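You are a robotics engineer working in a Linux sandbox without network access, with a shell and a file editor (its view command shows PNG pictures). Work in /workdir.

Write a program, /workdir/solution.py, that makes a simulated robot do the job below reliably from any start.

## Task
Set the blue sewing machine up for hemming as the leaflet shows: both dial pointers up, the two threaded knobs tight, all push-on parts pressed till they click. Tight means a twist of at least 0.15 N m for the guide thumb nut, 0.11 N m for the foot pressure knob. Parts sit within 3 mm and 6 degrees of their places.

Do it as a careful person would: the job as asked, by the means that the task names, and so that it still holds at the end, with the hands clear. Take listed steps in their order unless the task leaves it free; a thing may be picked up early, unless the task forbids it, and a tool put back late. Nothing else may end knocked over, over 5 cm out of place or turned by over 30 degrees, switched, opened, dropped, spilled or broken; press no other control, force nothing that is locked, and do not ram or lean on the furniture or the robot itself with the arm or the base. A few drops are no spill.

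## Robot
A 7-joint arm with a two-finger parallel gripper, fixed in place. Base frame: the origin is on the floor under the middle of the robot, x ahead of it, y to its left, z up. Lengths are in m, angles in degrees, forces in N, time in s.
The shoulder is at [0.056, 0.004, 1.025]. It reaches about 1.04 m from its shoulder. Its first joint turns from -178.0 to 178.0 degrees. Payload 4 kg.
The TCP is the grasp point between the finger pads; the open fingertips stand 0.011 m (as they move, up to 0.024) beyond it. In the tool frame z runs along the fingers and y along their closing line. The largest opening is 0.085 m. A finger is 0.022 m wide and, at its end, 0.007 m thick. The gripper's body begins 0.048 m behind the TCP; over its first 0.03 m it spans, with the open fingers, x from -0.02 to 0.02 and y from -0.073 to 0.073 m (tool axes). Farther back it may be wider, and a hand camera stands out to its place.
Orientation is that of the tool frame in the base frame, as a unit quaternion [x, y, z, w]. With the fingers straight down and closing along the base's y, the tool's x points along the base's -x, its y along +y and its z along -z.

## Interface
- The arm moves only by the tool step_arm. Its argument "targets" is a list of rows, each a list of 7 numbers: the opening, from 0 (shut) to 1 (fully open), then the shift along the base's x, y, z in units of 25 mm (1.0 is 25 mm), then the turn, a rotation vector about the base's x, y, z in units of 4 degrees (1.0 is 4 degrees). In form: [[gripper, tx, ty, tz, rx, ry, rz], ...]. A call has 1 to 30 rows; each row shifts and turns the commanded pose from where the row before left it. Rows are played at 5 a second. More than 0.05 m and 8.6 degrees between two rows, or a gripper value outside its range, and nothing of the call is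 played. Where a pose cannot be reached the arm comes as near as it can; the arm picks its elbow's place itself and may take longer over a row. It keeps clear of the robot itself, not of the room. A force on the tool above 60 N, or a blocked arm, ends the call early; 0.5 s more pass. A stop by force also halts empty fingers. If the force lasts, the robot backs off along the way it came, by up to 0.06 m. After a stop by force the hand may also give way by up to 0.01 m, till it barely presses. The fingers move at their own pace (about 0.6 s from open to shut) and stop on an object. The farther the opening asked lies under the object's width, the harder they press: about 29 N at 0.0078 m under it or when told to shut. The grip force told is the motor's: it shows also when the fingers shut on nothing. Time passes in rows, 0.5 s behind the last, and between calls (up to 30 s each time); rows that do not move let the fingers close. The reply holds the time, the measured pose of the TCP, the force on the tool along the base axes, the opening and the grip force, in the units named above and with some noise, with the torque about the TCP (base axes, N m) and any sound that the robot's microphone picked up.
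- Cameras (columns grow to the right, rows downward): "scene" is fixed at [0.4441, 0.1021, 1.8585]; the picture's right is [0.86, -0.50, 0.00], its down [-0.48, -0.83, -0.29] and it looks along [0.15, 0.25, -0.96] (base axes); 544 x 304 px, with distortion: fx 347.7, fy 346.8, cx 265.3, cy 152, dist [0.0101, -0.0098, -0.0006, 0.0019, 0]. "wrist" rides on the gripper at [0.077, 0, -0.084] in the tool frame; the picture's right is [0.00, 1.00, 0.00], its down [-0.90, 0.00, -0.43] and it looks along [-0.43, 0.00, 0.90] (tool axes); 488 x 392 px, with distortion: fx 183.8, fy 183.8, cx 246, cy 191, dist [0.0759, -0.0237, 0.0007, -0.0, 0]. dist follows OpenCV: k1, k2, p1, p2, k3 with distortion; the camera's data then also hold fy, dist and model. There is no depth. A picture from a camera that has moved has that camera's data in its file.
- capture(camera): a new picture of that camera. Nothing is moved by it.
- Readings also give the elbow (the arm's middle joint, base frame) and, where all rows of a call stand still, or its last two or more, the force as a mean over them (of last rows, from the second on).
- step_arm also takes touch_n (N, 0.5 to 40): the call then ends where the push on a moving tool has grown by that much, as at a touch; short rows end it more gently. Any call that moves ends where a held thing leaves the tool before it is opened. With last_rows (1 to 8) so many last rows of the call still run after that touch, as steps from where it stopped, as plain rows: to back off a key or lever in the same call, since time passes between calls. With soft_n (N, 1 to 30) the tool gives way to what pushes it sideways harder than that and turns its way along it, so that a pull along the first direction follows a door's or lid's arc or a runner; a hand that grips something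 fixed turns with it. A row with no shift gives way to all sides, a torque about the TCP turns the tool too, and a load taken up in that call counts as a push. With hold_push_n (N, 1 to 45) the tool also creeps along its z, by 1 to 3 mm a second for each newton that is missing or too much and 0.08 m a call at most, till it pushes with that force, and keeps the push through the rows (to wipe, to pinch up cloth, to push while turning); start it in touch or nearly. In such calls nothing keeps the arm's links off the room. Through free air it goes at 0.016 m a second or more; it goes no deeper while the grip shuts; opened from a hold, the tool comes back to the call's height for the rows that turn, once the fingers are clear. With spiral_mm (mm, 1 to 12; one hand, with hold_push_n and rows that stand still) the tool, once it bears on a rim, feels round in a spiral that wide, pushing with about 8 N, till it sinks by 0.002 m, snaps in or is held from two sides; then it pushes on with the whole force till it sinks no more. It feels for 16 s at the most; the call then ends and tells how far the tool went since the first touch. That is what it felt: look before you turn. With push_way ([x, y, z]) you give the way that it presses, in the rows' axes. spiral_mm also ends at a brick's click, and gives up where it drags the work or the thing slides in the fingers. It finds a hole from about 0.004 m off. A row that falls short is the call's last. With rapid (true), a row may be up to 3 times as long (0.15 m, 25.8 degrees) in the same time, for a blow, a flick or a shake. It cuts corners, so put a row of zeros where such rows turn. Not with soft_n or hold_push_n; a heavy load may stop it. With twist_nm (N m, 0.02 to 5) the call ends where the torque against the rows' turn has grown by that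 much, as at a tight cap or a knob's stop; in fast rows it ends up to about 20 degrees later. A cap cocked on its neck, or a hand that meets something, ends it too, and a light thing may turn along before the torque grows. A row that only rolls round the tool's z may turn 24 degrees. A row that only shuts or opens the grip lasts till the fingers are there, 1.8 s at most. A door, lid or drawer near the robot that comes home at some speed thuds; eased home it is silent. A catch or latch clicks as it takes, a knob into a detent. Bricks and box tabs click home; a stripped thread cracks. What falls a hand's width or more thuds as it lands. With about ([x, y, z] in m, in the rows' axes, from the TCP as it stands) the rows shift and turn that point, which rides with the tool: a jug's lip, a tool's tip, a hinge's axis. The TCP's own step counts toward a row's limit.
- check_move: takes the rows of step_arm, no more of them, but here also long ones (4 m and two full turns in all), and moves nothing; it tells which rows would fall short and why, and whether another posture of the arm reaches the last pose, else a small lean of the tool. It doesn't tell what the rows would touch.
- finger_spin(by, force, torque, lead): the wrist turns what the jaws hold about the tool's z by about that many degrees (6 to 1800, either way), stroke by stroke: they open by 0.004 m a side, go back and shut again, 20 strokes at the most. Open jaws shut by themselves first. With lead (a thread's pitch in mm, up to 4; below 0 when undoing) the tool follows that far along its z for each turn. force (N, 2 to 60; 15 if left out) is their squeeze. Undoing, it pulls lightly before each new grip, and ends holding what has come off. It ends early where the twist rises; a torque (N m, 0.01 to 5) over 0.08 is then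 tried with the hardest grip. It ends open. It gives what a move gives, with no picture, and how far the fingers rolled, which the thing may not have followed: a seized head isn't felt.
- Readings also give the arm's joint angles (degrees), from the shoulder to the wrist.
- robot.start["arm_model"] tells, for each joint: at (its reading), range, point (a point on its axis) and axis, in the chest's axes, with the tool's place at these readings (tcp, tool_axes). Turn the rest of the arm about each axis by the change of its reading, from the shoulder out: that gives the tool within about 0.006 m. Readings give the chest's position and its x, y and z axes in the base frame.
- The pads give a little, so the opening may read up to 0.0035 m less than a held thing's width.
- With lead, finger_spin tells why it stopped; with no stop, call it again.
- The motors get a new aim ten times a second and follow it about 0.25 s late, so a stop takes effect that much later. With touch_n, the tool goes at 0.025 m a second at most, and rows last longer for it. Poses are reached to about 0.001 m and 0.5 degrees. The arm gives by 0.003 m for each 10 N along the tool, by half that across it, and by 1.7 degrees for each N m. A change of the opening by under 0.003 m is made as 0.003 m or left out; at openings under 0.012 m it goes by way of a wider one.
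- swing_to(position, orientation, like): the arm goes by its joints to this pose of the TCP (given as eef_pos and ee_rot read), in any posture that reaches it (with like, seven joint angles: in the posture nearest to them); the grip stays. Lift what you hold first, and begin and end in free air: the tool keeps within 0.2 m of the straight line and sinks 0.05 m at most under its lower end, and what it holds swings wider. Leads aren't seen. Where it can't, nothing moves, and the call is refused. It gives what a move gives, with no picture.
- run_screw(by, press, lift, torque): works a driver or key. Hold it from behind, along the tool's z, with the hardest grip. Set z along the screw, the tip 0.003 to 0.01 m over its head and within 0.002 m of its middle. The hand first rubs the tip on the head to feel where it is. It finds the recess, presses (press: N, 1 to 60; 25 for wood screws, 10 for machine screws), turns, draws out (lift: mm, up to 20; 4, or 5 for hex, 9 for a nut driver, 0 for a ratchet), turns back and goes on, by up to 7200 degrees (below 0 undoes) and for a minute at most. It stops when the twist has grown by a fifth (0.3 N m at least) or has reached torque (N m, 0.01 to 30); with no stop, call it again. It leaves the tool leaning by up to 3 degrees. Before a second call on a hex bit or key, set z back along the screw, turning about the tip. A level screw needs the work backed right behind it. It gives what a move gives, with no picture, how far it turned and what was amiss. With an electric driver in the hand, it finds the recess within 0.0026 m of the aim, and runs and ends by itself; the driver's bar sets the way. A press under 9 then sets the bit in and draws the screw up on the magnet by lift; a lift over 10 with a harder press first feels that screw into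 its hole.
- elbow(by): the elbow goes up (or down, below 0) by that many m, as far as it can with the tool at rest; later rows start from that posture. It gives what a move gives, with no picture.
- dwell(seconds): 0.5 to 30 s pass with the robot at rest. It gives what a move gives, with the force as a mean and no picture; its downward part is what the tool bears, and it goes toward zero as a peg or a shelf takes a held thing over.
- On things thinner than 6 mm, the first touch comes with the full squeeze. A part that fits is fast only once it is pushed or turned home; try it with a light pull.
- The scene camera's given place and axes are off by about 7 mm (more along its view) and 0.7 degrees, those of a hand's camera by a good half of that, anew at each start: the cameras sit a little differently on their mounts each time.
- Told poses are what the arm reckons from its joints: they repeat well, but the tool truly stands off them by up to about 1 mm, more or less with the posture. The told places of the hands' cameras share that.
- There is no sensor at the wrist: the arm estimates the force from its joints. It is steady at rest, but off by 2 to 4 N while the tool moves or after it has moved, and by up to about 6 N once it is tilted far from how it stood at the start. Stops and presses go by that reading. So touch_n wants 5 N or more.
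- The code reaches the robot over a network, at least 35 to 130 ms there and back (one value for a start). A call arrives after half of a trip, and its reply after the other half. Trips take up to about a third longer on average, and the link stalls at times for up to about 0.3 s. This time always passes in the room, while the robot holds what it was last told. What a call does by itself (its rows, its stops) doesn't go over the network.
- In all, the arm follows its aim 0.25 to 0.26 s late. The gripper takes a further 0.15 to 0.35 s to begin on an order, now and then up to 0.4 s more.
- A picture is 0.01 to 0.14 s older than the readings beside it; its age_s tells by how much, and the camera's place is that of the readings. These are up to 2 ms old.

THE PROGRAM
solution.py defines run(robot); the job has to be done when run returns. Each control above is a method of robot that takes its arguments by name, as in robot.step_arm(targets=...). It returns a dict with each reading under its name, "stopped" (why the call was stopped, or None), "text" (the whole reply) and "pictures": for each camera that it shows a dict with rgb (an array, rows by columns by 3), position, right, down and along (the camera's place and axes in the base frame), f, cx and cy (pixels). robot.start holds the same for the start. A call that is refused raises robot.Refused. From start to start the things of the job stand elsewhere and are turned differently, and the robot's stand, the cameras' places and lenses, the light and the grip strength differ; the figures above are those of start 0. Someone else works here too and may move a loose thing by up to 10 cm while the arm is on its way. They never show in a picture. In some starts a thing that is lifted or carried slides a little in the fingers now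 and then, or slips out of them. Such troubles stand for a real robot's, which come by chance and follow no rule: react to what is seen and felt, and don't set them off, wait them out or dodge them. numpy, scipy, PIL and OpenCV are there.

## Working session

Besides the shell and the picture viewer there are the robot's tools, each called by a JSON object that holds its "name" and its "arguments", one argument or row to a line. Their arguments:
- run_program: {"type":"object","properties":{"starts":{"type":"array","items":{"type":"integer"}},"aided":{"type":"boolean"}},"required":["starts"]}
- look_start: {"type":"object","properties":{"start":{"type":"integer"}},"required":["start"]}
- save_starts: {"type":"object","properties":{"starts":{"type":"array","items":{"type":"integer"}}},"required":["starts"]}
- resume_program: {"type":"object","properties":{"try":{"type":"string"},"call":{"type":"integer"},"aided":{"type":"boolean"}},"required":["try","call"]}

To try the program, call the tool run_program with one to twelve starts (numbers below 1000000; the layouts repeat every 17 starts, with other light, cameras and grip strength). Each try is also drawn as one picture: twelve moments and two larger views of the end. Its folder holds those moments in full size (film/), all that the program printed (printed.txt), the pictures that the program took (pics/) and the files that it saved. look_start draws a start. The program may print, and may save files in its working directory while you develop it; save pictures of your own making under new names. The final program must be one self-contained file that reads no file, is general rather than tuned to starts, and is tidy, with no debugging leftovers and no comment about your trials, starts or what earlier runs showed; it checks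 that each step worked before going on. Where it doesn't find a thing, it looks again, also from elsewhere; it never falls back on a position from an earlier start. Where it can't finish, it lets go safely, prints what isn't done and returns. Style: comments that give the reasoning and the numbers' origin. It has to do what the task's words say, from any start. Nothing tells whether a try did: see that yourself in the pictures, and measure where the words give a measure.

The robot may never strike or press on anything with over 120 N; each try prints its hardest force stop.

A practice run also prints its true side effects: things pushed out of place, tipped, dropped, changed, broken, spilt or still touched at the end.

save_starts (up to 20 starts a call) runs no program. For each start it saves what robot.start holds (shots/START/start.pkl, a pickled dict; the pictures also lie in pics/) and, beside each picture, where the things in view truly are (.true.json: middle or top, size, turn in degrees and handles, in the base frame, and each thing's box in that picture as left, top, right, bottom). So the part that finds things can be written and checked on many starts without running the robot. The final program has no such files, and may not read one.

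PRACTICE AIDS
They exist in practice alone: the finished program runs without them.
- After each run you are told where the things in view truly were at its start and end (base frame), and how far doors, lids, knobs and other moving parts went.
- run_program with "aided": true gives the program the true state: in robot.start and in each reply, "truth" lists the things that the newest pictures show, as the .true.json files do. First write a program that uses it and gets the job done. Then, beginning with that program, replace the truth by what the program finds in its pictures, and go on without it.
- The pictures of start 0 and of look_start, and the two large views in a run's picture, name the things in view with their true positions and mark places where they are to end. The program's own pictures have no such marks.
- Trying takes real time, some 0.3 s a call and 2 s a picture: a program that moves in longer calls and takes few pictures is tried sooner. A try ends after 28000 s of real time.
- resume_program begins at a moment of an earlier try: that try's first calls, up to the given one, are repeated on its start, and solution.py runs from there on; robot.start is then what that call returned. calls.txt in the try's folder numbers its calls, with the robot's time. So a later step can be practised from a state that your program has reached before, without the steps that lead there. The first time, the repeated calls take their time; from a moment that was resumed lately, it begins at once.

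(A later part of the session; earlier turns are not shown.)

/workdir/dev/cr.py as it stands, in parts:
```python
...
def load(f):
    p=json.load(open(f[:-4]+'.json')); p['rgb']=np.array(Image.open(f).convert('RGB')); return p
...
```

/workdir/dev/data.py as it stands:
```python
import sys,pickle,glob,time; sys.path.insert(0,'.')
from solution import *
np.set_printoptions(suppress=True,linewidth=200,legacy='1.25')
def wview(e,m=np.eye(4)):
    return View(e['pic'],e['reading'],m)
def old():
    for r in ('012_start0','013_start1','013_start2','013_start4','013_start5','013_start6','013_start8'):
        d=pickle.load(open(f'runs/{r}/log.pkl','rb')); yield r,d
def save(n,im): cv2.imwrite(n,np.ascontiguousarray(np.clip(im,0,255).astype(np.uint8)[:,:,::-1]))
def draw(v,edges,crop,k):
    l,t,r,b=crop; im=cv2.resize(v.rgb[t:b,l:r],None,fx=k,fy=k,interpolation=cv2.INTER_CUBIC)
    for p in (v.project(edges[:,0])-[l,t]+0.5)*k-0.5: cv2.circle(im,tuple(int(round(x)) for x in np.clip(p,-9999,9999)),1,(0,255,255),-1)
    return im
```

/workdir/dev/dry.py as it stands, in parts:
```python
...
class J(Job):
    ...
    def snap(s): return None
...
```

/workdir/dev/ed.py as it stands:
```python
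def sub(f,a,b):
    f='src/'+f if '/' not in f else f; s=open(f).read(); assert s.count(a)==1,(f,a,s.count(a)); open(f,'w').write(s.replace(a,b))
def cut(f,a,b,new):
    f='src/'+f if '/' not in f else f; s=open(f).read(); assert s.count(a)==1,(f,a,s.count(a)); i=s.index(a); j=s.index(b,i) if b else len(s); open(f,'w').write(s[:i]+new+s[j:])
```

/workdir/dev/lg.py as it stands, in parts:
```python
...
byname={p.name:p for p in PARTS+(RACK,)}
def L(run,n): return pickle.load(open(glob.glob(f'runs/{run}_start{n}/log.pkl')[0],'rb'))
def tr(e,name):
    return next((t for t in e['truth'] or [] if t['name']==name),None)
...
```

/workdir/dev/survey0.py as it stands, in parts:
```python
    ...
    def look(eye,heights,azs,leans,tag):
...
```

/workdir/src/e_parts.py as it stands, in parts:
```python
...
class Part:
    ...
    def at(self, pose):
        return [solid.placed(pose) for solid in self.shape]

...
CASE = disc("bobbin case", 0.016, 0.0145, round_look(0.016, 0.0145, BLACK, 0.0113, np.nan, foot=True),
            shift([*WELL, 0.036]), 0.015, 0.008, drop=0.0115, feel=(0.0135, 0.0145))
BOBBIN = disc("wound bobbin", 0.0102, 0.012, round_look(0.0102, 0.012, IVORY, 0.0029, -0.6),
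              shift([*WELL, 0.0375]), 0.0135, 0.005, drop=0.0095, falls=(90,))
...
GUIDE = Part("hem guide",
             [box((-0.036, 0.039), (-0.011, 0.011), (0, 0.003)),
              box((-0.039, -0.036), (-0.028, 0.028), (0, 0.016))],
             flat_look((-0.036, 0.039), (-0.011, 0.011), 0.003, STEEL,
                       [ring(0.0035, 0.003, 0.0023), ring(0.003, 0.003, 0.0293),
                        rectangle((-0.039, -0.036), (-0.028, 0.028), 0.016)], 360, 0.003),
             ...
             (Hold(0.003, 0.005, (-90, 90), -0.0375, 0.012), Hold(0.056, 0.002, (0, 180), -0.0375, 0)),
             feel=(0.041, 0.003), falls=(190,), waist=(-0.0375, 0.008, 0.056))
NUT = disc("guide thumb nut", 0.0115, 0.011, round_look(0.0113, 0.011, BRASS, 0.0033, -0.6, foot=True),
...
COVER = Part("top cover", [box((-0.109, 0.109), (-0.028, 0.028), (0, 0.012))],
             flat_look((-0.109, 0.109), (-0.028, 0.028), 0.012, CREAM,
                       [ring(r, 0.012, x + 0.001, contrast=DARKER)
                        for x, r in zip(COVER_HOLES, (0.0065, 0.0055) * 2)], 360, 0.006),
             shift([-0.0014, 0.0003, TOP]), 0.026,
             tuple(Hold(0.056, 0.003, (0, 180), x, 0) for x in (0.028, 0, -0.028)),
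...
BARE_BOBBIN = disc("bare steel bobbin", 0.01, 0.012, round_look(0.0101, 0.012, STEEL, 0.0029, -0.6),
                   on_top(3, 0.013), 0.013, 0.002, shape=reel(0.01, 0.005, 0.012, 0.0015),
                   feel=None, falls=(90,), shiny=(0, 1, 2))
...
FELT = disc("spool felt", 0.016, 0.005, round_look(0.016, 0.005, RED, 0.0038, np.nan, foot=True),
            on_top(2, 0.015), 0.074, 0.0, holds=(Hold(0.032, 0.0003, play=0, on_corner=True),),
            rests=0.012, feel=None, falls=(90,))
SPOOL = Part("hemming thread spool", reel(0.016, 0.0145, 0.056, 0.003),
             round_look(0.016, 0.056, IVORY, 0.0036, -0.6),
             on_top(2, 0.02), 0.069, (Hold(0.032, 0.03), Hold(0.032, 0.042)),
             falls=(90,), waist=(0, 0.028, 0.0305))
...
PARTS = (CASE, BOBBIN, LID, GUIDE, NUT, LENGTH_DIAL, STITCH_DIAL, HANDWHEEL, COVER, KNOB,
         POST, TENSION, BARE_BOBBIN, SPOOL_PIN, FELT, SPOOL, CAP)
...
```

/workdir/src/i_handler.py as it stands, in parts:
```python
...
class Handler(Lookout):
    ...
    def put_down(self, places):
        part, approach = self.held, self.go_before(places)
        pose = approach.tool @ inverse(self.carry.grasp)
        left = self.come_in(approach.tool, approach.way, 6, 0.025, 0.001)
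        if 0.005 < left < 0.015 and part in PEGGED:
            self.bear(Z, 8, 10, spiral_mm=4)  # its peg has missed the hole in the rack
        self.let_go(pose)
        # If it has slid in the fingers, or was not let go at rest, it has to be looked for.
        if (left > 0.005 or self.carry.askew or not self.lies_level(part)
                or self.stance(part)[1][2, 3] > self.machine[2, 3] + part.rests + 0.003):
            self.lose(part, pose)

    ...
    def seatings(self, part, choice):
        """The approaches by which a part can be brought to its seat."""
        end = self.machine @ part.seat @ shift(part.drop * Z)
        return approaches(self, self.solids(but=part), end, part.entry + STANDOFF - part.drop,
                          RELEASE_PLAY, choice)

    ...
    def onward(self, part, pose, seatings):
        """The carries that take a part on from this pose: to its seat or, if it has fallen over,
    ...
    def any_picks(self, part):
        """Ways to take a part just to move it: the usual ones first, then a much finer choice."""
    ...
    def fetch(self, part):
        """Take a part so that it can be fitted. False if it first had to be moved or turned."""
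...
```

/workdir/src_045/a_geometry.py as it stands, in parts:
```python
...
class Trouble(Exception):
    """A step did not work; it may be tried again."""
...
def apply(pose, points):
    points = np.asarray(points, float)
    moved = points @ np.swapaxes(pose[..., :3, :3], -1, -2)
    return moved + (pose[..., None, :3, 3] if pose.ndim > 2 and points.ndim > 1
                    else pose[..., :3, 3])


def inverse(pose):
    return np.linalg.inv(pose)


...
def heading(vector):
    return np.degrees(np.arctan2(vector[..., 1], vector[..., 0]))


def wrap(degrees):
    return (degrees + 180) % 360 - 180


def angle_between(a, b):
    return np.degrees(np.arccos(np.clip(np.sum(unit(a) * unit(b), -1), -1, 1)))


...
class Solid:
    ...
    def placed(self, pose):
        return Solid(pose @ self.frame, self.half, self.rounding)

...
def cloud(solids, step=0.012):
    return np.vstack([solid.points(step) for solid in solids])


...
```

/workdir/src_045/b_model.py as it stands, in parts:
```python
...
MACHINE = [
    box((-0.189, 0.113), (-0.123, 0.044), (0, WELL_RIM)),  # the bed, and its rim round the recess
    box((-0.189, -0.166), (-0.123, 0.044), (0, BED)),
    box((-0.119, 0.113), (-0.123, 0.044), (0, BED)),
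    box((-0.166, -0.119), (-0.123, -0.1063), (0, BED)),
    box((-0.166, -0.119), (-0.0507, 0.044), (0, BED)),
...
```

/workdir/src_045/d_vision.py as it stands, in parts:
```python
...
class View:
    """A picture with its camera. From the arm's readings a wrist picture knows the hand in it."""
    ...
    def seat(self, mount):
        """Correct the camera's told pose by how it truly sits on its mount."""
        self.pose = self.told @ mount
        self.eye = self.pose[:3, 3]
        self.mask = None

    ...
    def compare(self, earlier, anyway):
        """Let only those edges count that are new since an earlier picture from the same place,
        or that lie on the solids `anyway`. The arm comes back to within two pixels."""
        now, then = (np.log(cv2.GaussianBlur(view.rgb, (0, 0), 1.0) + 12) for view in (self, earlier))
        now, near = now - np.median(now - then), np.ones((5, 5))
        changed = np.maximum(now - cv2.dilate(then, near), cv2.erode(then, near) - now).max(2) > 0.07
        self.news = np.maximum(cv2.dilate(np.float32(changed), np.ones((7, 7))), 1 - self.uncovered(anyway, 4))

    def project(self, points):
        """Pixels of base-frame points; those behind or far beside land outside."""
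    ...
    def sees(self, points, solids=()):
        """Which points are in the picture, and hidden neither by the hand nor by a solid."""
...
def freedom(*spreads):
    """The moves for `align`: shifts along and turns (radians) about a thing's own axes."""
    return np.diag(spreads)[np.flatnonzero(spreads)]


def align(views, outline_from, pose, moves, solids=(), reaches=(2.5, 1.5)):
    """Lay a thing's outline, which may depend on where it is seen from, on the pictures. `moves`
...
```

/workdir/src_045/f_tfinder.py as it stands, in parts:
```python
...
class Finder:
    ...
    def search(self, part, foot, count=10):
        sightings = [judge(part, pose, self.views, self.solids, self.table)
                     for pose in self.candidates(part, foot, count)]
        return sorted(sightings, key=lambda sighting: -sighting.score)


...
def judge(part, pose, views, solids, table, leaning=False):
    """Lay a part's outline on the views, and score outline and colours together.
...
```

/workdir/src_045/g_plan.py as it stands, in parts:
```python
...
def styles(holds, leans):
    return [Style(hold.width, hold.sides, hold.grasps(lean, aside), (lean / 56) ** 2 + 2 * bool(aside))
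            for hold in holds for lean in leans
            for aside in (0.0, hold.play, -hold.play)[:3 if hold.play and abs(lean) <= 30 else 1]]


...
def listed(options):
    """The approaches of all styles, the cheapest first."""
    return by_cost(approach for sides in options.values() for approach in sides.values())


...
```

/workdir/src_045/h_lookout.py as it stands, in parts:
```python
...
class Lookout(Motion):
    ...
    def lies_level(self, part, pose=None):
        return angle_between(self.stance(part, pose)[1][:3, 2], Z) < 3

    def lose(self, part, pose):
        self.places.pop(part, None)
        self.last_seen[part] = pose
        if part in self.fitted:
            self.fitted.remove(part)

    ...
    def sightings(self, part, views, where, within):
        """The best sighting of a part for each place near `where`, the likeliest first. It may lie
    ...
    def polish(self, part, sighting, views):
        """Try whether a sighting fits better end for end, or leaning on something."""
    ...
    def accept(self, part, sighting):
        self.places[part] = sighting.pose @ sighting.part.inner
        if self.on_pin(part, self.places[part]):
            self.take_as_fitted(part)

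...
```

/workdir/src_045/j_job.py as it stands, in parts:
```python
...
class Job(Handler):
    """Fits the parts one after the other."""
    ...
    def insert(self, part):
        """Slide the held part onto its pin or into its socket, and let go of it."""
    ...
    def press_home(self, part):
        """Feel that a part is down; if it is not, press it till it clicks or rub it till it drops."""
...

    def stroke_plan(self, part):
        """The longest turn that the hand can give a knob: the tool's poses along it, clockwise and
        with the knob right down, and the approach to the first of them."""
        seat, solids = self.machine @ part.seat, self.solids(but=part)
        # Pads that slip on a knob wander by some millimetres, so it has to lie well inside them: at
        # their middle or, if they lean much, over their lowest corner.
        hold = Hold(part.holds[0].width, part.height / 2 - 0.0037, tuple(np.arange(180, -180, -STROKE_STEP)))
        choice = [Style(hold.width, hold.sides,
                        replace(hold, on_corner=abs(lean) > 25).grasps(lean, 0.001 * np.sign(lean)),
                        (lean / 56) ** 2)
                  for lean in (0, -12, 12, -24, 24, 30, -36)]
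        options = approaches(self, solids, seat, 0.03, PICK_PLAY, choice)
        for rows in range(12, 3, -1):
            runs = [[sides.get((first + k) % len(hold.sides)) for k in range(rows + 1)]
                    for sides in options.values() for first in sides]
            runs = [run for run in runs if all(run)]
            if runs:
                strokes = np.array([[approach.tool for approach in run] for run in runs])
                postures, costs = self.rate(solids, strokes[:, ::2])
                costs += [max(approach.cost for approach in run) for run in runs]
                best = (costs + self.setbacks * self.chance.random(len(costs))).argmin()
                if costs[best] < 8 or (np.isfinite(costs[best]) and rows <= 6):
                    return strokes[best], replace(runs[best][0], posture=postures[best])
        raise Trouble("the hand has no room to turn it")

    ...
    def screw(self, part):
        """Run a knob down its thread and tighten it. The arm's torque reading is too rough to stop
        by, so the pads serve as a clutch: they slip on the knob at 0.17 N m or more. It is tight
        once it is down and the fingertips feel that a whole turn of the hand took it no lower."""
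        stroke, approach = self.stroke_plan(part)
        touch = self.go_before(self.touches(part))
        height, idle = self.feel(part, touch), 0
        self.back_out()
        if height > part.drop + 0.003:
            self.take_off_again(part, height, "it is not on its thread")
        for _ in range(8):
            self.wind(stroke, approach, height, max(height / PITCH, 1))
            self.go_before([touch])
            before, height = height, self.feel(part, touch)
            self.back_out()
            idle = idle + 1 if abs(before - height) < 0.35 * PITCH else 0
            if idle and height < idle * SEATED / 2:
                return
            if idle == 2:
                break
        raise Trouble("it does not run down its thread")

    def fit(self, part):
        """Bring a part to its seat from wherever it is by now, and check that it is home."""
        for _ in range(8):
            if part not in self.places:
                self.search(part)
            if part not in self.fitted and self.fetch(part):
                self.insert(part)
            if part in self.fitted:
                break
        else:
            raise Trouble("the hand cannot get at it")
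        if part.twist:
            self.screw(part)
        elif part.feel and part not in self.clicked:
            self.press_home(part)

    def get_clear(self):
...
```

```bash
cd /workdir && export OMP_NUM_THREADS=1 OPENBLAS_NUM_THREADS=1 && cat dev/lg.py | head -40; python3 dev/lg.py 046 104 guide . 790 900 | cut -c1-210 | head -50; python3 - <<'EOF'
import pickle,glob,collections,numpy as np
H=collections.defaultdict(list)
for f in sorted(glob.glob('runs/04[0-6]_start*/log.pkl')):
    for l in pickle.load(open(f,'rb'))['lines']:
        w=l.split()
        if w[1]=='HEIGHT': H[' '.join(w[2:-1])].append(float(w[-1]))
for k,v in H.items(): print(k,len(v),np.sort(v)[:6],np.median(v),np.sort(v)[-6:])
EOF
```

```text
# lg.py run start part [stack-regex] : calls of one part, in the machine frame
from data import *
import re
byname={p.name:p for p in PARTS+(RACK,)}
def L(run,n): return pickle.load(open(glob.glob(f'runs/{run}_start{n}/log.pkl')[0],'rb'))
def tr(e,name):
    return next((t for t in e['truth'] or [] if t['name']==name),None)
def short(t):
    t=re.sub(r'; the commanded pose.*','',t); return t.replace('the force on the tool changed by as much as was asked','touch').replace('stopped in row','stop')[:110]
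if __name__=='__main__':
    d=L(*sys.argv[1:3]); Mi=inverse(d['machine']); name=[k for k in byname if sys.argv[3] in k][0]; rx=sys.argv[4] if len(sys.argv)>4 else ''
    t0,t1=map(float,sys.argv[5:7]) if len(sys.argv)>5 else (0,1e9)
    ev=[(c['t'],0,c) for c in d['calls'] if c['part']==name]+[(e['reading']['time_s'],1,dict(e,i=i)) for i,e in enumerate(d['log']) if e['part']==name]
    for t,k,c in sorted(ev,key=lambda x:x[:2]):
        if not re.search(rx,c['tag'] if k else c['stack']) or not t0<=t<=t1: continue
        if k:
            T=tr(c,name); print(f"   pic{c['i']}",T and ((apply(Mi,T['centre'])*1e3).round(1),round(wrap(T['yaw']-heading(d['machine'][:3,0]))),T['tilt']))
        elif c['c']!='dwell':
            o=' '.join(f'{k[:5]}={v}' for k,v in c['opt'].items() if k not in('push_way','about'))
            print(f"{t:.0f} {c['stack'].split('/')[-1][:6]} {c['c'][:2]}{c['n']} {o}",(apply(Mi,c['tool'][:3,3])*1e3).round(1),'F',(np.array(c['F'])@Mi[:3,:3].T).round(0).astype(int),f"Tz{c['T'][2]:.2f} g{c['gap']*1e3:.1f}",short(c['text']))
805 pick st1  [-159.7 -269.   181.3] F [0 1 0] Tz0.07 g12.9 
807 travel sw0  [-261.5 -191.   153.4] F [1 1 0] Tz0.03 g12.9 
809 travel sw0  [-388.  -168.3   85.9] F [-1  1  1] Tz0.01 g12.9 
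810 travel st1  [-387.9 -168.3   87.8] F [-1  0  0] Tz-0.02 g12.9 
811 travel st1  [-387.8 -168.2   86.9] F [0 1 1] Tz-0.06 g12.9 
   pic57 (array([-379.6, -206. ,    9.1]), -87, 0)
814 pick st3 touch=14.067707825203131 [-385.8 -168.5   44. ] F [0 1 1] Tz-0.04 g12.9 
815 pick st1 touch=16 [-386.4 -169.3   43.8] F [-1  1  1] Tz-0.02 g12.9 
816 pick st4 touch=8 [-385.9 -168.5   31.7] F [0 0 2] Tz0.03 g12.9 
818 pick st1  [-385.9 -168.5   31.5] F [0 0 2] Tz0.02 g3.9 
820 pick st3 touch=19.80554700852678 [-386.  -168.3   86.8] F [ 0  1 -1] Tz-0.17 g3.9 
823 travel sw0  [-119.8 -190.5  120.3] F [-1  1 -1] Tz-0.06 g3.9 
826 travel sw0  [ -98.6 -158.3  116. ] F [ 0  0 -1] Tz0.02 g3.9 
828 travel sw0  [ -96.7 -125.2  135.4] F [-2  0 -2] Tz-0.18 g3.9 
830 travel sw0  [-109.2  -99.6  175.6] F [-1  0 -2] Tz-0.08 g3.9 
832 travel st3  [-109.5  -86.4  127.3] F [0 0 0] Tz0.00 g3.9 
832 travel st1  [-109.6  -86.3  127. ] F [0 2 0] Tz-0.12 g3.9 
833 travel st1  [-108.9  -85.5  128.1] F [-2  0 -2] Tz-0.08 g3.9 
834 insert st1 touch=15.865309756378881 [-110.2  -86.4  108.9] F [ 0  1 -1] Tz-0.05 g3.9 
835 insert st1 touch=16 [-109.6  -85.4  108.1] F [-1  1 -1] Tz-0.02 g3.9 
837 insert st7 touch=7 [-109.1  -85.7  101.5] F [0 0 0] Tz-0.08 g3.9 stop 4: touch
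855 insert st10 hold_=8 spira=4 [-108.4  -87.    85.7] F [12 -1 10] Tz-0.08 g3.9 the tool went since the first touch: [-0.0011, 0.001, -0.0008]
856 insert st4 hold_=1 [-108.4  -86.9   85.9] F [12  2  0] Tz-0.07 g3.9 
858 insert st1  [-108.3  -86.9   85.9] F [0 0 0] Tz-0.11 g8.1 
860 insert st3  [-118.1  -87.6  128.3] F [-1  0 -2] Tz-0.09 g8.1 
861 press_ st1  [-117.9  -87.8  128. ] F [-1  0 -2] Tz-0.10 g0.0 
864 travel sw0  [ -80.2 -106.6  115.2] F [-4  0 -1] Tz-0.19 g0.0 
866 travel sw0  [ -49.7 -123.7  112.2] F [-1  1  1] Tz-0.04 g0.0 
868 travel sw0  [ -28.7 -139.8  116.6] F [-2  0 -1] Tz0.02 g0.0 
871 travel sw0  [ -18.  -149.9  125.4] F [-1  1 -1] Tz0.01 g0.0 
873 travel sw0  [ -14.7 -152.8  139.3] F [-1  1 -1] Tz-0.09 g0.0 
875 travel sw0  [ -18.6 -145.6  158. ] F [-1 -1 -2] Tz-0.03 g0.0 
877 travel sw0  [ -24.8 -130.9  181.4] F [-2  0  0] Tz-0.06 g0.0 
880 travel sw0  [ -31.4 -108.9  213. ] F [-1 -2 -2] Tz-0.19 g0.0 
882 travel st6  [-30.8 -80.9 116.5] F [-3  0  0] Tz-0.25 g0.0 
882 travel st1  [-31.  -80.6 116.8] F [-3  1  0] Tz-0.22 g0.0 
884 feel st1 touch=16.047950130825633 [-30.8 -80.6 104.1] F [-2  0  0] Tz-0.17 g0.0 
884 feel st1 touch=16 [-30.3 -80.6 105.4] F [-2  1  0] Tz-0.09 g0.0 
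886 feel st7 touch=7 [-30.2 -82.2  82.4] F [-1  0  0] Tz-0.11 g0.0 stop 7: touch
887 press_ st2  [-31.2 -81.2 117.1] F [-2 -1 -1] Tz-0.21 g0.0 
   pic58 (array([-84.8, -87.8,  77.1]), -13, 20)
bobbin case 37 [-0.5 -0.4 -0.3 -0.3 -0.3 -0.3] 0.0 [ 0.5  0.5  0.5  0.6  0.7 13.5]
wound bobbin 36 [-0.7 -0.6 -0.6 -0.6 -0.5 -0.5] -0.2 [0.2 0.2 0.3 0.4 0.7 0.7]
hem guide 35 [-2.3 -1.6 -1.2 -1.2 -1.1 -0.9] -0.3 [0.1 0.1 0.1 0.2 0.3 0.4]
guide thumb nut 70 [-0.4 -0.4 -0.3 -0.3 -0.3 -0.2] 0.3 [6.3 6.4 6.5 6.5 6.6 6.7]
top cover 36 [-0.9 -0.6 -0.6 -0.5 -0.5 -0.5] -0.25 [0.2 0.3 0.3 0.4 0.5 0.5]
foot pressure knob 74 [-0.2 -0.2 -0.2 -0.2 -0.1 -0.1] 0.6 [6.4 6.5 6.6 6.6 6.8 6.8]
length dial 1 [-0.8] -0.8 [-0.8]
spool cap 16 [-3.2 -3.2 -3.1 -3.1 -3.1 -3.1] -3.0 [-2.9 -2.9 -2.9 -2.8 -2.7 -2.7]
```

```bash
cd /workdir && export OMP_NUM_THREADS=1 OPENBLAS_NUM_THREADS=1 && python3 - <<'EOF'
import sys; sys.path.insert(0,'dev')
from lg import *
from PIL import Image
d=L('046',104); Mi=inverse(d['machine'])
ims=[]
for i in (57,58):
    im=d['log'][i]['pic']['rgb'].copy(); ims.append(cv2.resize(im[40:300,90:400],None,fx=2,fy=2,interpolation=cv2.INTER_CUBIC))
Image.fromarray(np.hstack(ims)).save('v/a.png')
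for i,e in enumerate(d['log']):
    T=tr(e,'hem guide')
    if T and i>52 and i<66: print(i,e['tag'],e['part'],(apply(Mi,T['centre'])*1e3).round(1),round(wrap(T['yaw']-heading(d['machine'][:3,0]))),T['tilt'])
print((Mi@d['log'][57]['places']['hem guide']).round(4))
# all guide insertions: where it ends against its seat
for f in sorted(glob.glob('runs/04[0-6]_start*/log.pkl')):
    d=pickle.load(open(f,'rb'))
    if d['machine'] is None: continue
    Mi=inverse(d['machine']); cs=[c for c in d['calls'] if c['part']=='hem guide' and c['stack'].endswith('insert')]
    h=[l.split()[-1] for l in d['lines'] if 'HEIGHT hem' in l]
    es=[e for e in d['log'] if e['part']=='hem guide' and 'check' in e['tag']]
    T=es and tr(es[-1],'hem guide')
    if not cs: continue
    sp=[re.sub('.*touch: ','',c['text'])[:30] for c in cs if 'spiral_mm' in c['opt']]
    k=[i for i,c in enumerate(cs) if c['gap']>0.006]; c=cs[k[0]-1] if k else cs[-1]
    print(f[5:8],f[14:-8],h,T and ((apply(Mi,T['centre'])*1e3).round(1),round(wrap(T['yaw']-heading(d['machine'][:3,0]))),T['tilt']),'g%.1f'%(c['gap']*1e3),(np.array(c['F'])@Mi[:3,:3].T).round(0),len(sp))
EOF
```

```text
53 s/search hem guide [-379.6 -206.     9.1] -87 0
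54 s/search hem guide [-379.6 -206.     9.1] -87 0
55 s/search hem guide [-379.6 -206.     9.1] -87 0
56 s/search hem guide [-379.6 -206.     9.1] -87 0
57 s/pick hem guide [-379.6 -206.     9.1] -87 0
58 s/check hem guide [-84.8 -87.8  77.1] -13 20
59 s/pick guide thumb nut [-84.8 -87.8  77.1] -13 20
60 s/check guide thumb nut [-84.1 -96.9  64.1] -8 0
61 s/pick length dial [-84.1 -96.9  64.1] -8 0
62 s/search length dial [-84.1 -96.9  64.1] -8 0
63 s/search length dial [-84.1 -96.9  64.1] -8 0
64 s/search length dial [-84.1 -96.9  64.1] -8 0
65 s/search length dial [-84.1 -96.9  64.1] -8 0
[[ 0.0613  0.9981  0.     -0.3804]
 [-0.9981  0.0613  0.     -0.2054]
 [ 0.      0.      1.      0.    ]
 [ 0.      0.      0.      1.    ]]
040 63 ['0.0'] (array([-72.9, -80.5,  63.4]), 0, 0) g4.0 [-0. -0.  2.] 0
040 64 ['-1.2'] (array([-72.3, -80.7,  63.6]), 0, 0) g4.0 [ 0. -2.  1.] 0
040 65 ['-0.1'] (array([-72.2, -81.3,  63.3]), 0, 0) g4.1 [ 4.  0. -2.] 0
040 66 ['-0.5'] (array([-72.3, -79.9,  63.4]), 0, 0) g4.1 [-1.  0.  1.] 0
040 67 ['0.4'] (array([-71.8, -81.1,  64.1]), 0, 0) g3.8 [1. 0. 2.] 1
040 68 ['-0.9'] (array([-71.8, -80.9,  63.9]), 0, 0) g3.9 [ 1. -3.  1.] 0
040 69 ['0.1'] (array([-71.9, -82.1,  63.5]), 0, 0) g3.9 [2. 1. 2.] 0
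040 70 ['-0.2'] (array([-71.8, -81.6,  63.3]), 1, 0) g3.9 [10.  3.  0.] 1
040 71 ['-0.3'] (array([-71.9, -81.6,  63.2]), 0, 0) g3.9 [ 1. -2.  0.] 0
040 72 ['-1.2'] (array([-72.4, -80.8,  63.5]), 0, 0) g4.0 [-2. -2. -0.] 0
040 73 ['0.1'] (array([-72.2, -81.1,  63.7]), 0, 0) g4.0 [ 2. -1. -0.] 0
040 74 ['-0.0'] (array([-71.7, -82. ,  63.3]), 1, 0) g4.5 [ 1. -2.  4.] 1
043 75 ['-0.6'] (array([-71.4, -81.8,  63.7]), 0, 0) g4.1 [ 1. -0.  2.] 0
043 76 ['-0.3'] (array([-72.2, -82. ,  63.4]), 0, 0) g4.0 [-0.  3.  1.] 0
043 77 ['-0.4'] (array([-72. , -80.7,  63.5]), 0, 0) g4.0 [ 3. -2.  2.] 0
043 78 ['-0.2'] (array([-72.1, -81.8,  63.5]), 0, 0) g3.9 [3. 0. 2.] 1
043 79 ['-1.1'] (array([-71.9, -80.8,  63.4]), 0, 0) g4.0 [-0.  2.  3.] 0
043 80 ['-0.4'] (array([-72. , -81.8,  63.4]), 0, 0) g4.0 [ 2.  0. -1.] 0
043 81 ['-0.3'] (array([-71.9, -81.7,  63.2]), 0, 0) g4.0 [2. 0. 2.] 0
043 85 ['0.0'] (array([-71.6, -80.6,  63.3]), 0, 0) g4.1 [-0. -0.  1.] 0
043 87 ['-0.0'] (array([-71.4, -80.6,  63.5]), 0, 0) g3.9 [2. 0. 2.] 0
043 88 ['0.1'] (array([-71.2, -80.6,  63.7]), 0, 0) g4.0 [0. 0. 1.] 0
043 90 ['0.3'] (array([-71.8, -81.1,  63.7]), 0, 0) g4.0 [1. 0. 2.] 0
043 91 ['-0.1'] (array([-71. , -81.1,  63.4]), 0, 0) g4.0 [-9. -2.  0.] 2
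046 102 ['-0.1'] (array([-71.4, -79.5,  63.4]), 0, 0) g4.0 [ 2.  2. -1.] 0
046 103 ['-0.6'] (array([-71.2, -81.6,  63.1]), 0, 0) g4.1 [ 3. -1.  1.] 0
046 104 ['-2.3'] (array([-84.8, -87.8,  77.1]), -13, 20) g3.9 [12.  2.  0.] 1
046 105 ['-0.6'] (array([-72.2, -81.1,  63.7]), 0, 0) g4.0 [ 0. -1.  2.] 0
046 108 ['-0.4'] (array([-72.3, -80.9,  64.6]), 0, 0) g3.9 [-0.  1.  2.] 0
046 110 ['-0.8'] (array([-72.7, -81.1,  63.2]), -1, 0) g4.0 [-0.  1.  2.] 0
046 111 ['-0.7'] (array([-72.1, -81.1,  63.3]), 0, 0) g4.0 [ 1. -0.  2.] 0
046 112 ['-0.5'] (array([-70.3, -80.8,  63.1]), 0, 0) g4.0 [2. 3. 1.] 1
046 113 ['-1.6'] (array([-71.8, -81.2,  63.6]), 0, 0) g4.0 [ 0. -1.  2.] 0
046 114 ['-0.1'] (array([-72. , -81.8,  63.3]), 0, 0) g4.0 [1. 0. 2.] 0
046 115 ['0.2'] (array([-71.6, -81.2,  64.1]), 0, 0) g4.2 [-1. -0. -1.] 0
```

View /workdir/v/a.png

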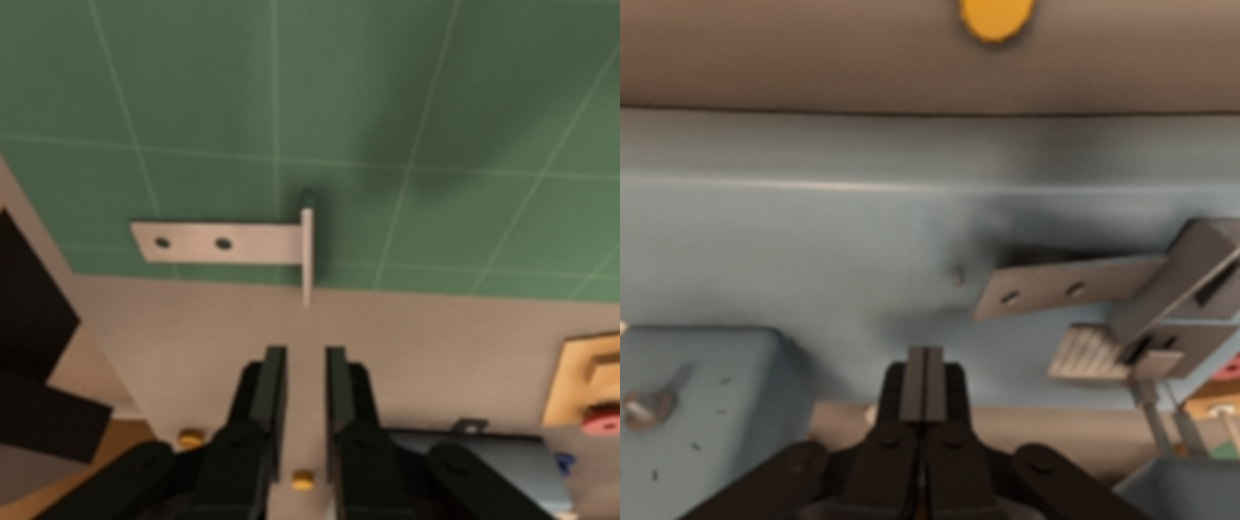

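```bash
cd /workdir && export OMP_NUM_THREADS=1 OPENBLAS_NUM_THREADS=1 && cat > dev/ck.py <<'EOF'
from lg import *
import collections
R=collections.defaultdict(list)
for f in sorted(glob.glob('runs/04[036]_start*/log.pkl')):
    d=pickle.load(open(f,'rb'))
    if d['machine'] is None: continue
    M=d['machine']
    for i,e in enumerate(d['log']):
        if 'check' in e['tag'] and byname[e['part']] in (GUIDE,BARE_BOBBIN,FELT,SPOOL,COVER,CASE,BOBBIN):
            p=byname[e['part']]; v=View(e['pic'],e['reading'],d['mount']); seat=M@p.seat
            solids=[s.placed(M) for s in MACHINE]+[s for n,T in e['places'].items() if n!=p.name for s in byname[n].at(T)]
            scr=[s for s in solids if cloud([s],1.)[:,2].max()>seat[2,3]+p.height+.003]
            b=judge(p,seat,[v],scr,d['table'])
            pose,share=align([v],p.outline,seat,freedom(.004,.004,0,0,0,.1*p.keyed),scr+p.at(seat))
            R[p.name].append((round(b.score,2),round(share,2),round(np.abs(apply(pose,p.points)-apply(seat,p.points)).max()*1e3,1),round(angle_between(v.eye-seat[:3,3],Z)),round(v.sees(apply(seat,p.look.face),scr).mean(),1),int(f[14:-8])))
for k,v in R.items():
    v.sort(key=lambda r:r[1]); print(k,len(v),v[:9],'median',np.median(v,0)[:5],'maxoff',max(r[2] for r in v))
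EOF
cd dev >/dev/null; cd ..; python3 dev/ck.py
```

```text
bobbin case 36 [(0.0, 0.0, 0.0, 3, 0.0, 105), (0.0, 0.0, 0.0, 4, 0.0, 112), (0.49, 0.49, 0.9, 44, 1.0, 104), (0.48, 0.49, 0.1, 44, 1.0, 114), (0.48, 0.5, 0.6, 44, 1.0, 65), (0.5, 0.51, 0.5, 44, 1.0, 81), (0.49, 0.51, 0.5, 45, 1.0, 102), (0.51, 0.52, 0.2, 44, 1.0, 79), (0.51, 0.53, 0.8, 45, 1.0, 113)] median [0.   0.99 0.7  3.   0.1 ] maxoff 1.8
wound bobbin 36 [(0.0, 0.0, 0.0, 2, 0.0, 74), (0.0, 0.0, 0.0, 2, 0.0, 78), (0.0, 0.0, 0.0, 3, 0.0, 91), (0.0, 0.0, 0.0, 2, 0.0, 108), (0.0, 0.0, 0.0, 2, 0.0, 112), (0.71, 0.75, 0.6, 41, 1.0, 104), (0.72, 0.87, 0.6, 43, 1.0, 69), (0.69, 0.91, 1.1, 42, 1.0, 67), (0.78, 0.94, 1.7, 42, 1.0, 85)] median [ 0.85  0.98  0.7  42.    1.  ] maxoff 2.0
hem guide 35 [(0.14, 0.18, 1.4, 46, 1.0, 104), (0.46, 0.56, 0.4, 46, 1.0, 69), (0.56, 0.6, 0.4, 46, 1.0, 76), (0.55, 0.62, 0.9, 47, 1.0, 64), (0.56, 0.62, 2.1, 46, 1.0, 67), (0.57, 0.62, 0.9, 46, 1.0, 115), (0.6, 0.63, 1.1, 46, 1.0, 66), (0.6, 0.63, 1.3, 46, 1.0, 68), (0.57, 0.63, 0.8, 46, 1.0, 71)] median [ 0.59  0.65  1.   46.    1.  ] maxoff 2.1
top cover 36 [(0.77, 0.79, 0.7, 18, 0.6, 67), (0.77, 0.8, 0.8, 3, 0.6, 85), (0.75, 0.8, 0.5, 17, 0.5, 110), (0.79, 0.82, 1.0, 17, 0.5, 63), (0.8, 0.82, 0.7, 17, 0.5, 90), (0.81, 0.84, 1.2, 17, 0.5, 68), (0.82, 0.85, 1.0, 8, 0.5, 103), (0.84, 0.86, 0.9, 16, 0.5, 76), (0.0, 0.86, 1.6, 30, 0.2, 104)] median [ 0.85  0.91  0.9  18.    0.5 ] maxoff 1.6
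bare steel bobbin 36 [(0.21, 0.52, 0.3, 43, 1.0, 78), (0.55, 0.6, 0.3, 26, 1.0, 115), (0.54, 0.62, 0.6, 27, 1.0, 67), (0.41, 0.65, 0.3, 28, 1.0, 77), (0.49, 0.65, 0.4, 26, 1.0, 81), (0.47, 0.66, 0.1, 19, 1.0, 69), (0.58, 0.66, 0.2, 27, 1.0, 104), (0.57, 0.67, 0.4, 28, 1.0, 70), (0.61, 0.68, 0.2, 19, 1.0, 102)] median [ 0.585  0.73   0.35  27.     1.   ] maxoff 1.1
spool felt 36 [(0.54, 0.54, 0.9, 38, 0.9, 90), (0.56, 0.58, 0.6, 38, 0.9, 103), (0.58, 0.59, 0.3, 38, 0.9, 65), (0.71, 0.76, 0.4, 2, 1.0, 87), (0.76, 0.77, 0.8, 2, 1.0, 85), (0.76, 0.82, 0.4, 1, 1.0, 81), (0.77, 0.82, 0.4, 8, 0.9, 104), (0.81, 0.83, 0.6, 3, 1.0, 102), (0.78, 0.85, 0.7, 2, 1.0, 69)] median [0.835 0.93  0.5   2.    1.   ] maxoff 1.0
hemming thread spool 35 [(0.26, 0.39, 2.3, 1, 1.0, 68), (0.3, 0.39, 1.3, 13, 1.0, 102), (0.47, 0.48, 0.9, 12, 1.0, 75), (0.46, 0.48, 0.6, 18, 1.0, 90), (0.49, 0.49, 0.9, 13, 1.0, 87), (0.49, 0.5, 0.3, 18, 1.0, 66), (0.51, 0.52, 0.4, 6, 1.0, 79), (0.55, 0.55, 0.1, 12, 1.0, 64), (0.54, 0.55, 0.7, 12, 1.0, 104)] median [ 0.61  0.62  0.5  13.    1.  ] maxoff 3.2
```

```bash
cd /workdir && export OMP_NUM_THREADS=1 OPENBLAS_NUM_THREADS=1 && python3 - <<'EOF'
import pickle,re
for n,name,k in ((105,'handwheel',14),(108,'guide post',24),(114,'spool pin',16),(117,'hem guide',14)):
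    d=pickle.load(open(f'runs/046_start{n}/log.pkl','rb')); print(n)
    for l in [l for l in d['lines'] if name in l][:k]: print('  ',re.sub(r'\s+',' ',l.replace(name,'').replace('array',''))[:140])
EOF
```

```text
105
   732 TROUBLE small it slipped out of the fingers
   755 SIGHT small 4 [ 34 -31 232] t90 s0.29 | [ 56 -45 232] t90 s0.12
   777 SIGHT small 4 [ 39 -34 232] t90 s0.11
   896 SIGHT small 15 [ 31 -31 232] t90 s0.26 | [-152 -79 82] t90 s0.18
   952 SIGHT small 4 [-143 -81 82] t90 s0.21 | [-159 -95 78] t90 s0.12
   976 SIGHT small 4 [-142 -93 82] t90 s0.27 | [-120 -91 82] t90 s0.10
   976 ACCEPT small [-142 -94 82] t90 s0.25 truth (([-1224, 108, 29]), 90)
   976 MOVE small 
   989 TROUBLE small it has shifted
   989 MOVE small 
   1034 TROUBLE small the fingers did not get hold of it
   1074 SIGHT small 4 [ 30 -31 232] t90 s0.29 | [-142 -40 82] t90 s0.25
   1109 SIGHT small 4 [ 16 -38 232] t90 s0.13 | [ 37 -35 232] t90 s0.11
   1146 SIGHT small 4 [-125 -41 82] t90 s0.29 | [-147 -41 82] t90 s0.24
108
   1147 DROP thread [-307. 43. 113.] 0 [-10. -53. 44.]
   1149 TROUBLE thread it slipped out of the fingers
   1183 SIGHT thread 4 [-309 7 12] t90 s0.53 | [-92 2 226] t0 s0.31
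   1210 SIGHT thread 4 [-309 7 12] t90 s0.42 | [-323 22 27] t0 s0.04
   1210 ACCEPT thread [-309 7 12] t90 s0.46 truth (([-308, 8, 14]), 90)
   1210 MOVE thread 
   1250 TROUBLE thread it slipped out of the fingers
   1285 SIGHT thread 4 [-260 -48 27] t0 s0.29 | [-181 -23 63] t90 s0.09
   1312 SIGHT thread 4 [-271 -45 27] t0 s0.06 | [-244 -60 27] t0 s0.05
   1425 SIGHT thread 15 [ 36 -40 225] t90 s0.21 | [-91 2 226] t0 s0.20
   1469 SIGHT thread 4 [ 51 -36 213] t90 s0.14
   1495 SIGHT thread 4 [-93 -1 226] t0 s0.19
   1495 ACCEPT thread [ 54 -39 199] t100 s0.24 truth (([-275, -42, 22]), 123)
   1495 TROUBLE thread the hand cannot get at it
   1547 SIGHT thread 4 [-52 -60 213] t90 s0.35 | [-79 -68 213] t90 s0.27
   1569 SIGHT thread 4 [-44 -73 63] t90 s0.19
   1586 SIGHT thread 4 
   1605 SIGHT thread 4 [ 37 -32 213] t90 s0.11 | [ 16 -30 213] t90 s0.07
   1726 SIGHT thread 15 [ 46 -39 225] t90 s0.21 | [-118 -61 63] t90 s0.20
   1759 SIGHT thread 4 [ 58 -36 213] t90 s0.17
   1784 SIGHT thread 4 [-116 -49 63] t90 s0.24 | [-104 -77 63] t90 s0.18
   1808 SIGHT thread 4 [ 32 -33 213] t90 s0.09
   1808 ACCEPT thread [-52 -60 213] t90 s0.21 truth (([-275, -42, 22]), 123)
   1822 TROUBLE thread it has shifted
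114
   3468 DROP [-150. 97. 203.] 0 [ -9. -28. 24.]
   3470 TROUBLE it slipped out of the fingers
   3507 SIGHT 4 [-85 80 9] t96 s0.69 | [ 33 -33 226] t96 s0.30
   3507 ACCEPT [-85 80 9] t96 s0.69 truth (([-83, 79, 6]), 95)
   3507 TROUBLE the hand cannot get at it
   3570 SIGHT 4 [-71 76 9] t96 s0.45 | [ 33 -33 226] t96 s0.28
   3618 SIGHT 4 [-72 76 9] t96 s0.41
   3618 ACCEPT [-72 76 9] t96 s0.42 truth (([-83, 79, 6]), 95)
   3618 TROUBLE the hand cannot get at it
   3666 SIGHT 4 [-84 80 9] t96 s0.72 | [ 12 -32 226] t96 s0.35
   3722 SIGHT 4 [-84 80 9] t96 s0.46
   3722 ACCEPT [-84 80 9] t96 s0.55 truth (([-83, 79, 6]), 95)
   3763 TROUBLE it slipped out of the fingers
   3763 TROUBLE the hand cannot get at it
   3802 SIGHT 4 [ 67 -33 226] t96 s0.51 | [-71 77 9] t96 s0.50
   3845 SIGHT 4 [ 71 -34 214] t96 s0.30 | [ 50 -30 226] t96 s0.22
117
   561 DROP [-179. -153. 96.] 7 [ 15. -32. 13.]
   564 TROUBLE it slipped out of the fingers
   615 SIGHT 4 [-192 -188 15] t170 s0.56 | [-130 -67 63] t0 s0.29
   676 SIGHT 4 [-193 -188 15] t170 s0.51 | [-180 -171 15] t170 s0.21
   676 ACCEPT [-194 -188 7] t179 s0.71 truth (([-192, -188, 8]), 179)
   676 MOVE 
   727 MOVE 
   796 SIGHT 4 [-338 -37 19] t170 s0.06 | [-309 -73 19] t170 s0.06
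   899 SIGHT 15 [-130 -67 63] t0 s0.27 | [-130 -88 63] t0 s0.24
   957 SIGHT 4 [-129 -68 63] t0 s0.28
   987 SIGHT 4 
   1022 SIGHT 4 [-158 -68 63] t0 s0.21
   1022 ACCEPT [-129 -68 63] t0 s0.27 truth (([-386, -153, 39]), 90)
   1022 TROUBLE the hand cannot get at it
```

```bash
cd /workdir && export OMP_NUM_THREADS=1 OPENBLAS_NUM_THREADS=1 && python3 - <<'EOF'
import sys
sys.path.insert(0,'dev')
from ed import sub
f='src/j_job.py'
sub(f,'''    def stroke_plan(self, part):
''','''    def look_over(self, part):
        """A part that tilts between the pads may seem to go down its pin when it has missed it."""
        view, seat = self.snap(), self.places[part]
        screens = self.screens(part, seat[2, 3] + part.height)
        share = align([view], part.outline, seat, freedom(0.004, 0.004, 0, 0, 0, 0.1 * part.keyed),
                      screens + part.at(seat))[1]
        # Of a part in its place 0.4 or more of the outline fits, unless the fingers hide it.
        if share < 0.33 and view.sees(apply(seat, part.look.face), screens).mean() > 0.4:
            self.lose(part, seat)
            raise Trouble("it does not show in its place")

    def stroke_plan(self, part):
''')
sub(f,'''        for _ in range(8):
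            if part not in self.places:
                self.search(part)
            if part not in self.fitted and self.fetch(part):
                self.insert(part)
            if part in self.fitted:
''','''        inserted = False
        for _ in range(8):
            if part not in self.places:
                self.search(part)
            if part not in self.fitted and self.fetch(part):
                self.insert(part)
                inserted = True
            if part in self.fitted:
''')
sub(f,'''        elif part.feel and part not in self.clicked:
            self.press_home(part)
''','''        elif part not in self.clicked:
            if part.feel:
                self.press_home(part)
            if inserted and not part.clicks:  # else it has been seen in its place, or heard
                self.look_over(part)
''')
EOF
dev/build.sh; cat > /tmp/ck2.py <<'EOF'
import sys; sys.path.insert(0,'dev')
from lg import *
import collections
R=collections.defaultdict(list)
for f in sorted(glob.glob('runs/04[03]_start*/log.pkl')):
    d=pickle.load(open(f,'rb'))
    if d['machine'] is None: continue
    M=d['machine']
    for i,e in enumerate(d['log']):
        if 'check' in e['tag']:
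          k=PARTS.index(byname[e['part']])
          for p in PARTS[k+1:k+3]:
            if p not in (GUIDE,BARE_BOBBIN,FELT,SPOOL,COVER): continue
            v=View(e['pic'],e['reading'],d['mount']); seat=M@p.seat
            solids=[s.placed(M) for s in MACHINE]+[s for n,T in e['places'].items() if n!=p.name for s in byname[n].at(T)]
            scr=[s for s in solids if cloud([s],1.)[:,2].max()>seat[2,3]+p.height+.003]
            if v.sees(apply(seat,p.look.face),scr).mean()>.4:
                R[p.name].append(round(align([v],p.outline,seat,freedom(.004,.004,0,0,0,.1*p.keyed),scr+p.at(seat))[1],2))
for k,v in R.items(): print(k,len(v),np.median(v),np.sort(v)[-8:])
EOF
python3 /tmp/ck2.py; python3 dev/lg.py 046 117 guide 'put_down$|pick$' 670 790 | cut -c1-150 | tail -22
```

```text
hem guide 48 0.10500000000000001 [0.13 0.14 0.14 0.15 0.15 0.15 0.16 0.18]
top cover 36 0.09 [0.23 0.23 0.24 0.24 0.28 0.31 0.32 0.4 ]
spool felt 47 0.06 [0.09 0.1  0.1  0.1  0.11 0.11 0.19 0.23]
hemming thread spool 24 0.32 [0.37 0.39 0.39 0.42 0.44 0.5  0.5  0.52]
bare steel bobbin 8 0.235 [0.09 0.14 0.18 0.23 0.24 0.26 0.27 0.27]
   pic46 (array([-192.4, -187.6,    8.3]), -28, 179)
708 pick st3 touch=17.662617290749907 [-224.2 -170.2   35.7] F [3 2 2] Tz-0.04 g65.9 
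709 pick st1 touch=16 [-225.5 -170.6   34.7] F [3 2 1] Tz-0.04 g65.9 
710 pick st3 touch=8 [-225.7 -169.7   23.3] F [2 2 2] Tz0.05 g65.9 
712 pick st1  [-225.9 -169.5   23.6] F [2 2 2] Tz0.04 g56.0 
714 pick st3 touch=21.646916505762093 [-216.8 -173.    77.8] F [ 4  3 -1] Tz-0.16 g56.0 
722 put_do st1 touch=17.451965857910412 [-400.  -160.    48.7] F [ 2  2 -1] Tz0.06 g56.0 
723 put_do st1 touch=16 [-400.1 -160.    49.9] F [ 3  2 -1] Tz0.03 g56.0 
725 put_do st7 touch=6 [-400.3 -159.8   23.7] F [3 2 2] Tz0.02 g56.0 
726 put_do st1  [-400.4 -160.1   22.8] F [3 2 1] Tz0.02 g60.8 
727 put_do st3  [-400.3 -160.1   64.8] F [ 2  2 -2] Tz-0.05 g60.8 
741 pick st1  [-388.1 -159.1   78.3] F [1 1 1] Tz-0.01 g65.9 
   pic47 (array([-358.4, -160.3,    2.3]), 1, 170)
744 pick st3 touch=14.568438714135812 [-388.1 -160.2   35.1] F [0 1 1] Tz0.09 g65.9 
745 pick st3 touch=8 [-387.6 -160.2   23.3] F [0 1 1] Tz-0.01 g65.9 
747 pick st1  [-387.4 -160.3   23.4] F [0 2 1] Tz-0.02 g56.0 
750 pick st3 touch=20.222611077089287 [-387.4 -160.2   78.2] F [-1  2 -3] Tz0.00 g56.0 
765 put_do st1 touch=16.30302891298275 [-397.6 -162.9   46.6] F [2 1 0] Tz0.39 g56.0 
766 put_do st1 touch=16 [-397.9 -162.9   47.9] F [ 2  1 -1] Tz0.23 g56.0 
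768 put_do st7 touch=6 [-397.9 -162.2   20.2] F [2 1 0] Tz0.28 g56.0 
769 put_do st1  [-397.5 -162.4   21.3] F [2 1 0] Tz0.22 g60.8 
770 put_do st3  [-397.8 -163.    62.1] F [ 2  2 -1] Tz0.13 g60.8 
```

```bash
cd /workdir && export OMP_NUM_THREADS=1 OPENBLAS_NUM_THREADS=1 && python3 - <<'EOF'
import sys
sys.path.insert(0,'dev')
from ed import sub
sub('src/e_parts.py','''falls=(190,), waist=(-0.0375''','''falls=(190, 270), waist=(-0.0375''')
EOF
dev/build.sh; cat > dev/rs2.py <<'EOF'
from lg import *
from PIL import Image
class R0:
    class Refused(Exception): pass
def state(run,n,name,t):
    d=L(run,n); r=R0(); r.start=d['start']; j=Job(r); j.machine,j.mount,j.table=d['machine'],d['mount'],d['table']; p=byname[name]
    s=min((s for s in d['sights'] if s['part']==name),key=lambda s:abs(s['t']-t)); mk=lambda e:View(e['pic'],e['reading'],d['mount'])
    j.first_places={byname[k]:T for k,T in d['first'].items()}; e=d['log'][s['views'][-1]]
    j.places={byname[k]:T for k,T in e['places'].items()}; j.fitted=[byname[k] for k in e['fitted']]; j.reading=e['reading']; vs=[]
    for i in s['views']:
        v=mk(d['log'][i])
        if 'earlier' in d['log'][i]: v.compare(mk(d['log'][d['log'][i]['earlier']]),p.at(j.first_places[p]))
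        vs.append(v)
    return j,p,vs,s
def say(j,b): return f"{(apply(inverse(j.machine),b.middle)*1e3).round()} t{angle_between((b.pose@b.part.inner)[:3,2],Z):.0f} s{b.score:.2f}"
def crops(vs,P,half=0.07):
    out=[]
    for v in vs:
        u=v.project(P[None])[0]; s=130/(half/np.linalg.norm(v.eye-P)*184)
        out.append(cv2.warpAffine(v.rgb.astype(np.uint8),np.array([[s,0,130-s*u[0]],[0,s,130-s*u[1]]]),(260,260),flags=cv2.INTER_CUBIC))
    return np.hstack(out)
EOF
cat > /tmp/t.py <<'EOF'
import sys; sys.path.insert(0,'dev')
from rs2 import *
rows=[]
for n,name,t,P in ((117,'hem guide',796,(-.386,-.153,.039)),(108,'thread guide post',1285,(-.275,-.042,.022))):
    j,p,vs,s=state('046',n,name,t); rows.append(crops(vs,apply(j.machine,P)))
    f=j.sightings(p,vs,s['where'],s['within']); print([say(j,b) for b in f[:3]])
    b=j.polish(p,f[0],vs); print(say(j,b)); j.accept(p,b)
    se=j.seatings(p,styles(p.holds[:1],p.leans)); print(j.lies_level(p),[round(c.cost,1) for c in j.onward(p,j.places[p],se)],[round(a.cost,1) for a in listed(j.any_picks(p))][:5])
Image.fromarray(np.vstack(rows)).save('v/a.png')
EOF
python3 /tmp/t.py
```

```text
['[-387. -153.   39.] t90 s0.12', '[-309.  -73.   19.] t170 s0.06', '[-338.  -37.   19.] t170 s0.06']
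[-387. -153.   39.] t90 s0.14
True [1.5, 1.5, 1.5, 1.6, 1.8, 2.1, 2.4, 2.7, 3.1, 3.6, 3.9, 4.4] [0.0, 0.0, 0.0, 0.0, 0.0]
['[-260.  -48.   27.] t0 s0.29', '[-181.  -23.   63.] t90 s0.09', '[-312.   16.   27.] t0 s0.05']
[-260.  -48.   27.] t0 s0.29
True [0.0, 0.0, 0.0, 0.1, 0.1, 0.1, 0.1, 0.1, 0.1, 0.4, 0.4, 0.4, 0.4, 0.4, 0.4, 0.8, 0.8, 0.8, 0.8, 0.8, 0.8, 1.5, 1.5, 1.5, 4.0, 4.0, 4.0, 4.0, 4.0, 4.0, 4.1, 4.1, 4.1, 4.1, 4.1, 4.1, 4.1, 4.1, 4.1, 4.1, 4.1, 4.1, 4.4, 4.4, 4.4, 4.4, 4.4, 4.4, 4.4, 4.4, 4.4, 4.4, 4.4, 4.4] [0.0, 0.0, 0.0, 0.0, 0.0]
```

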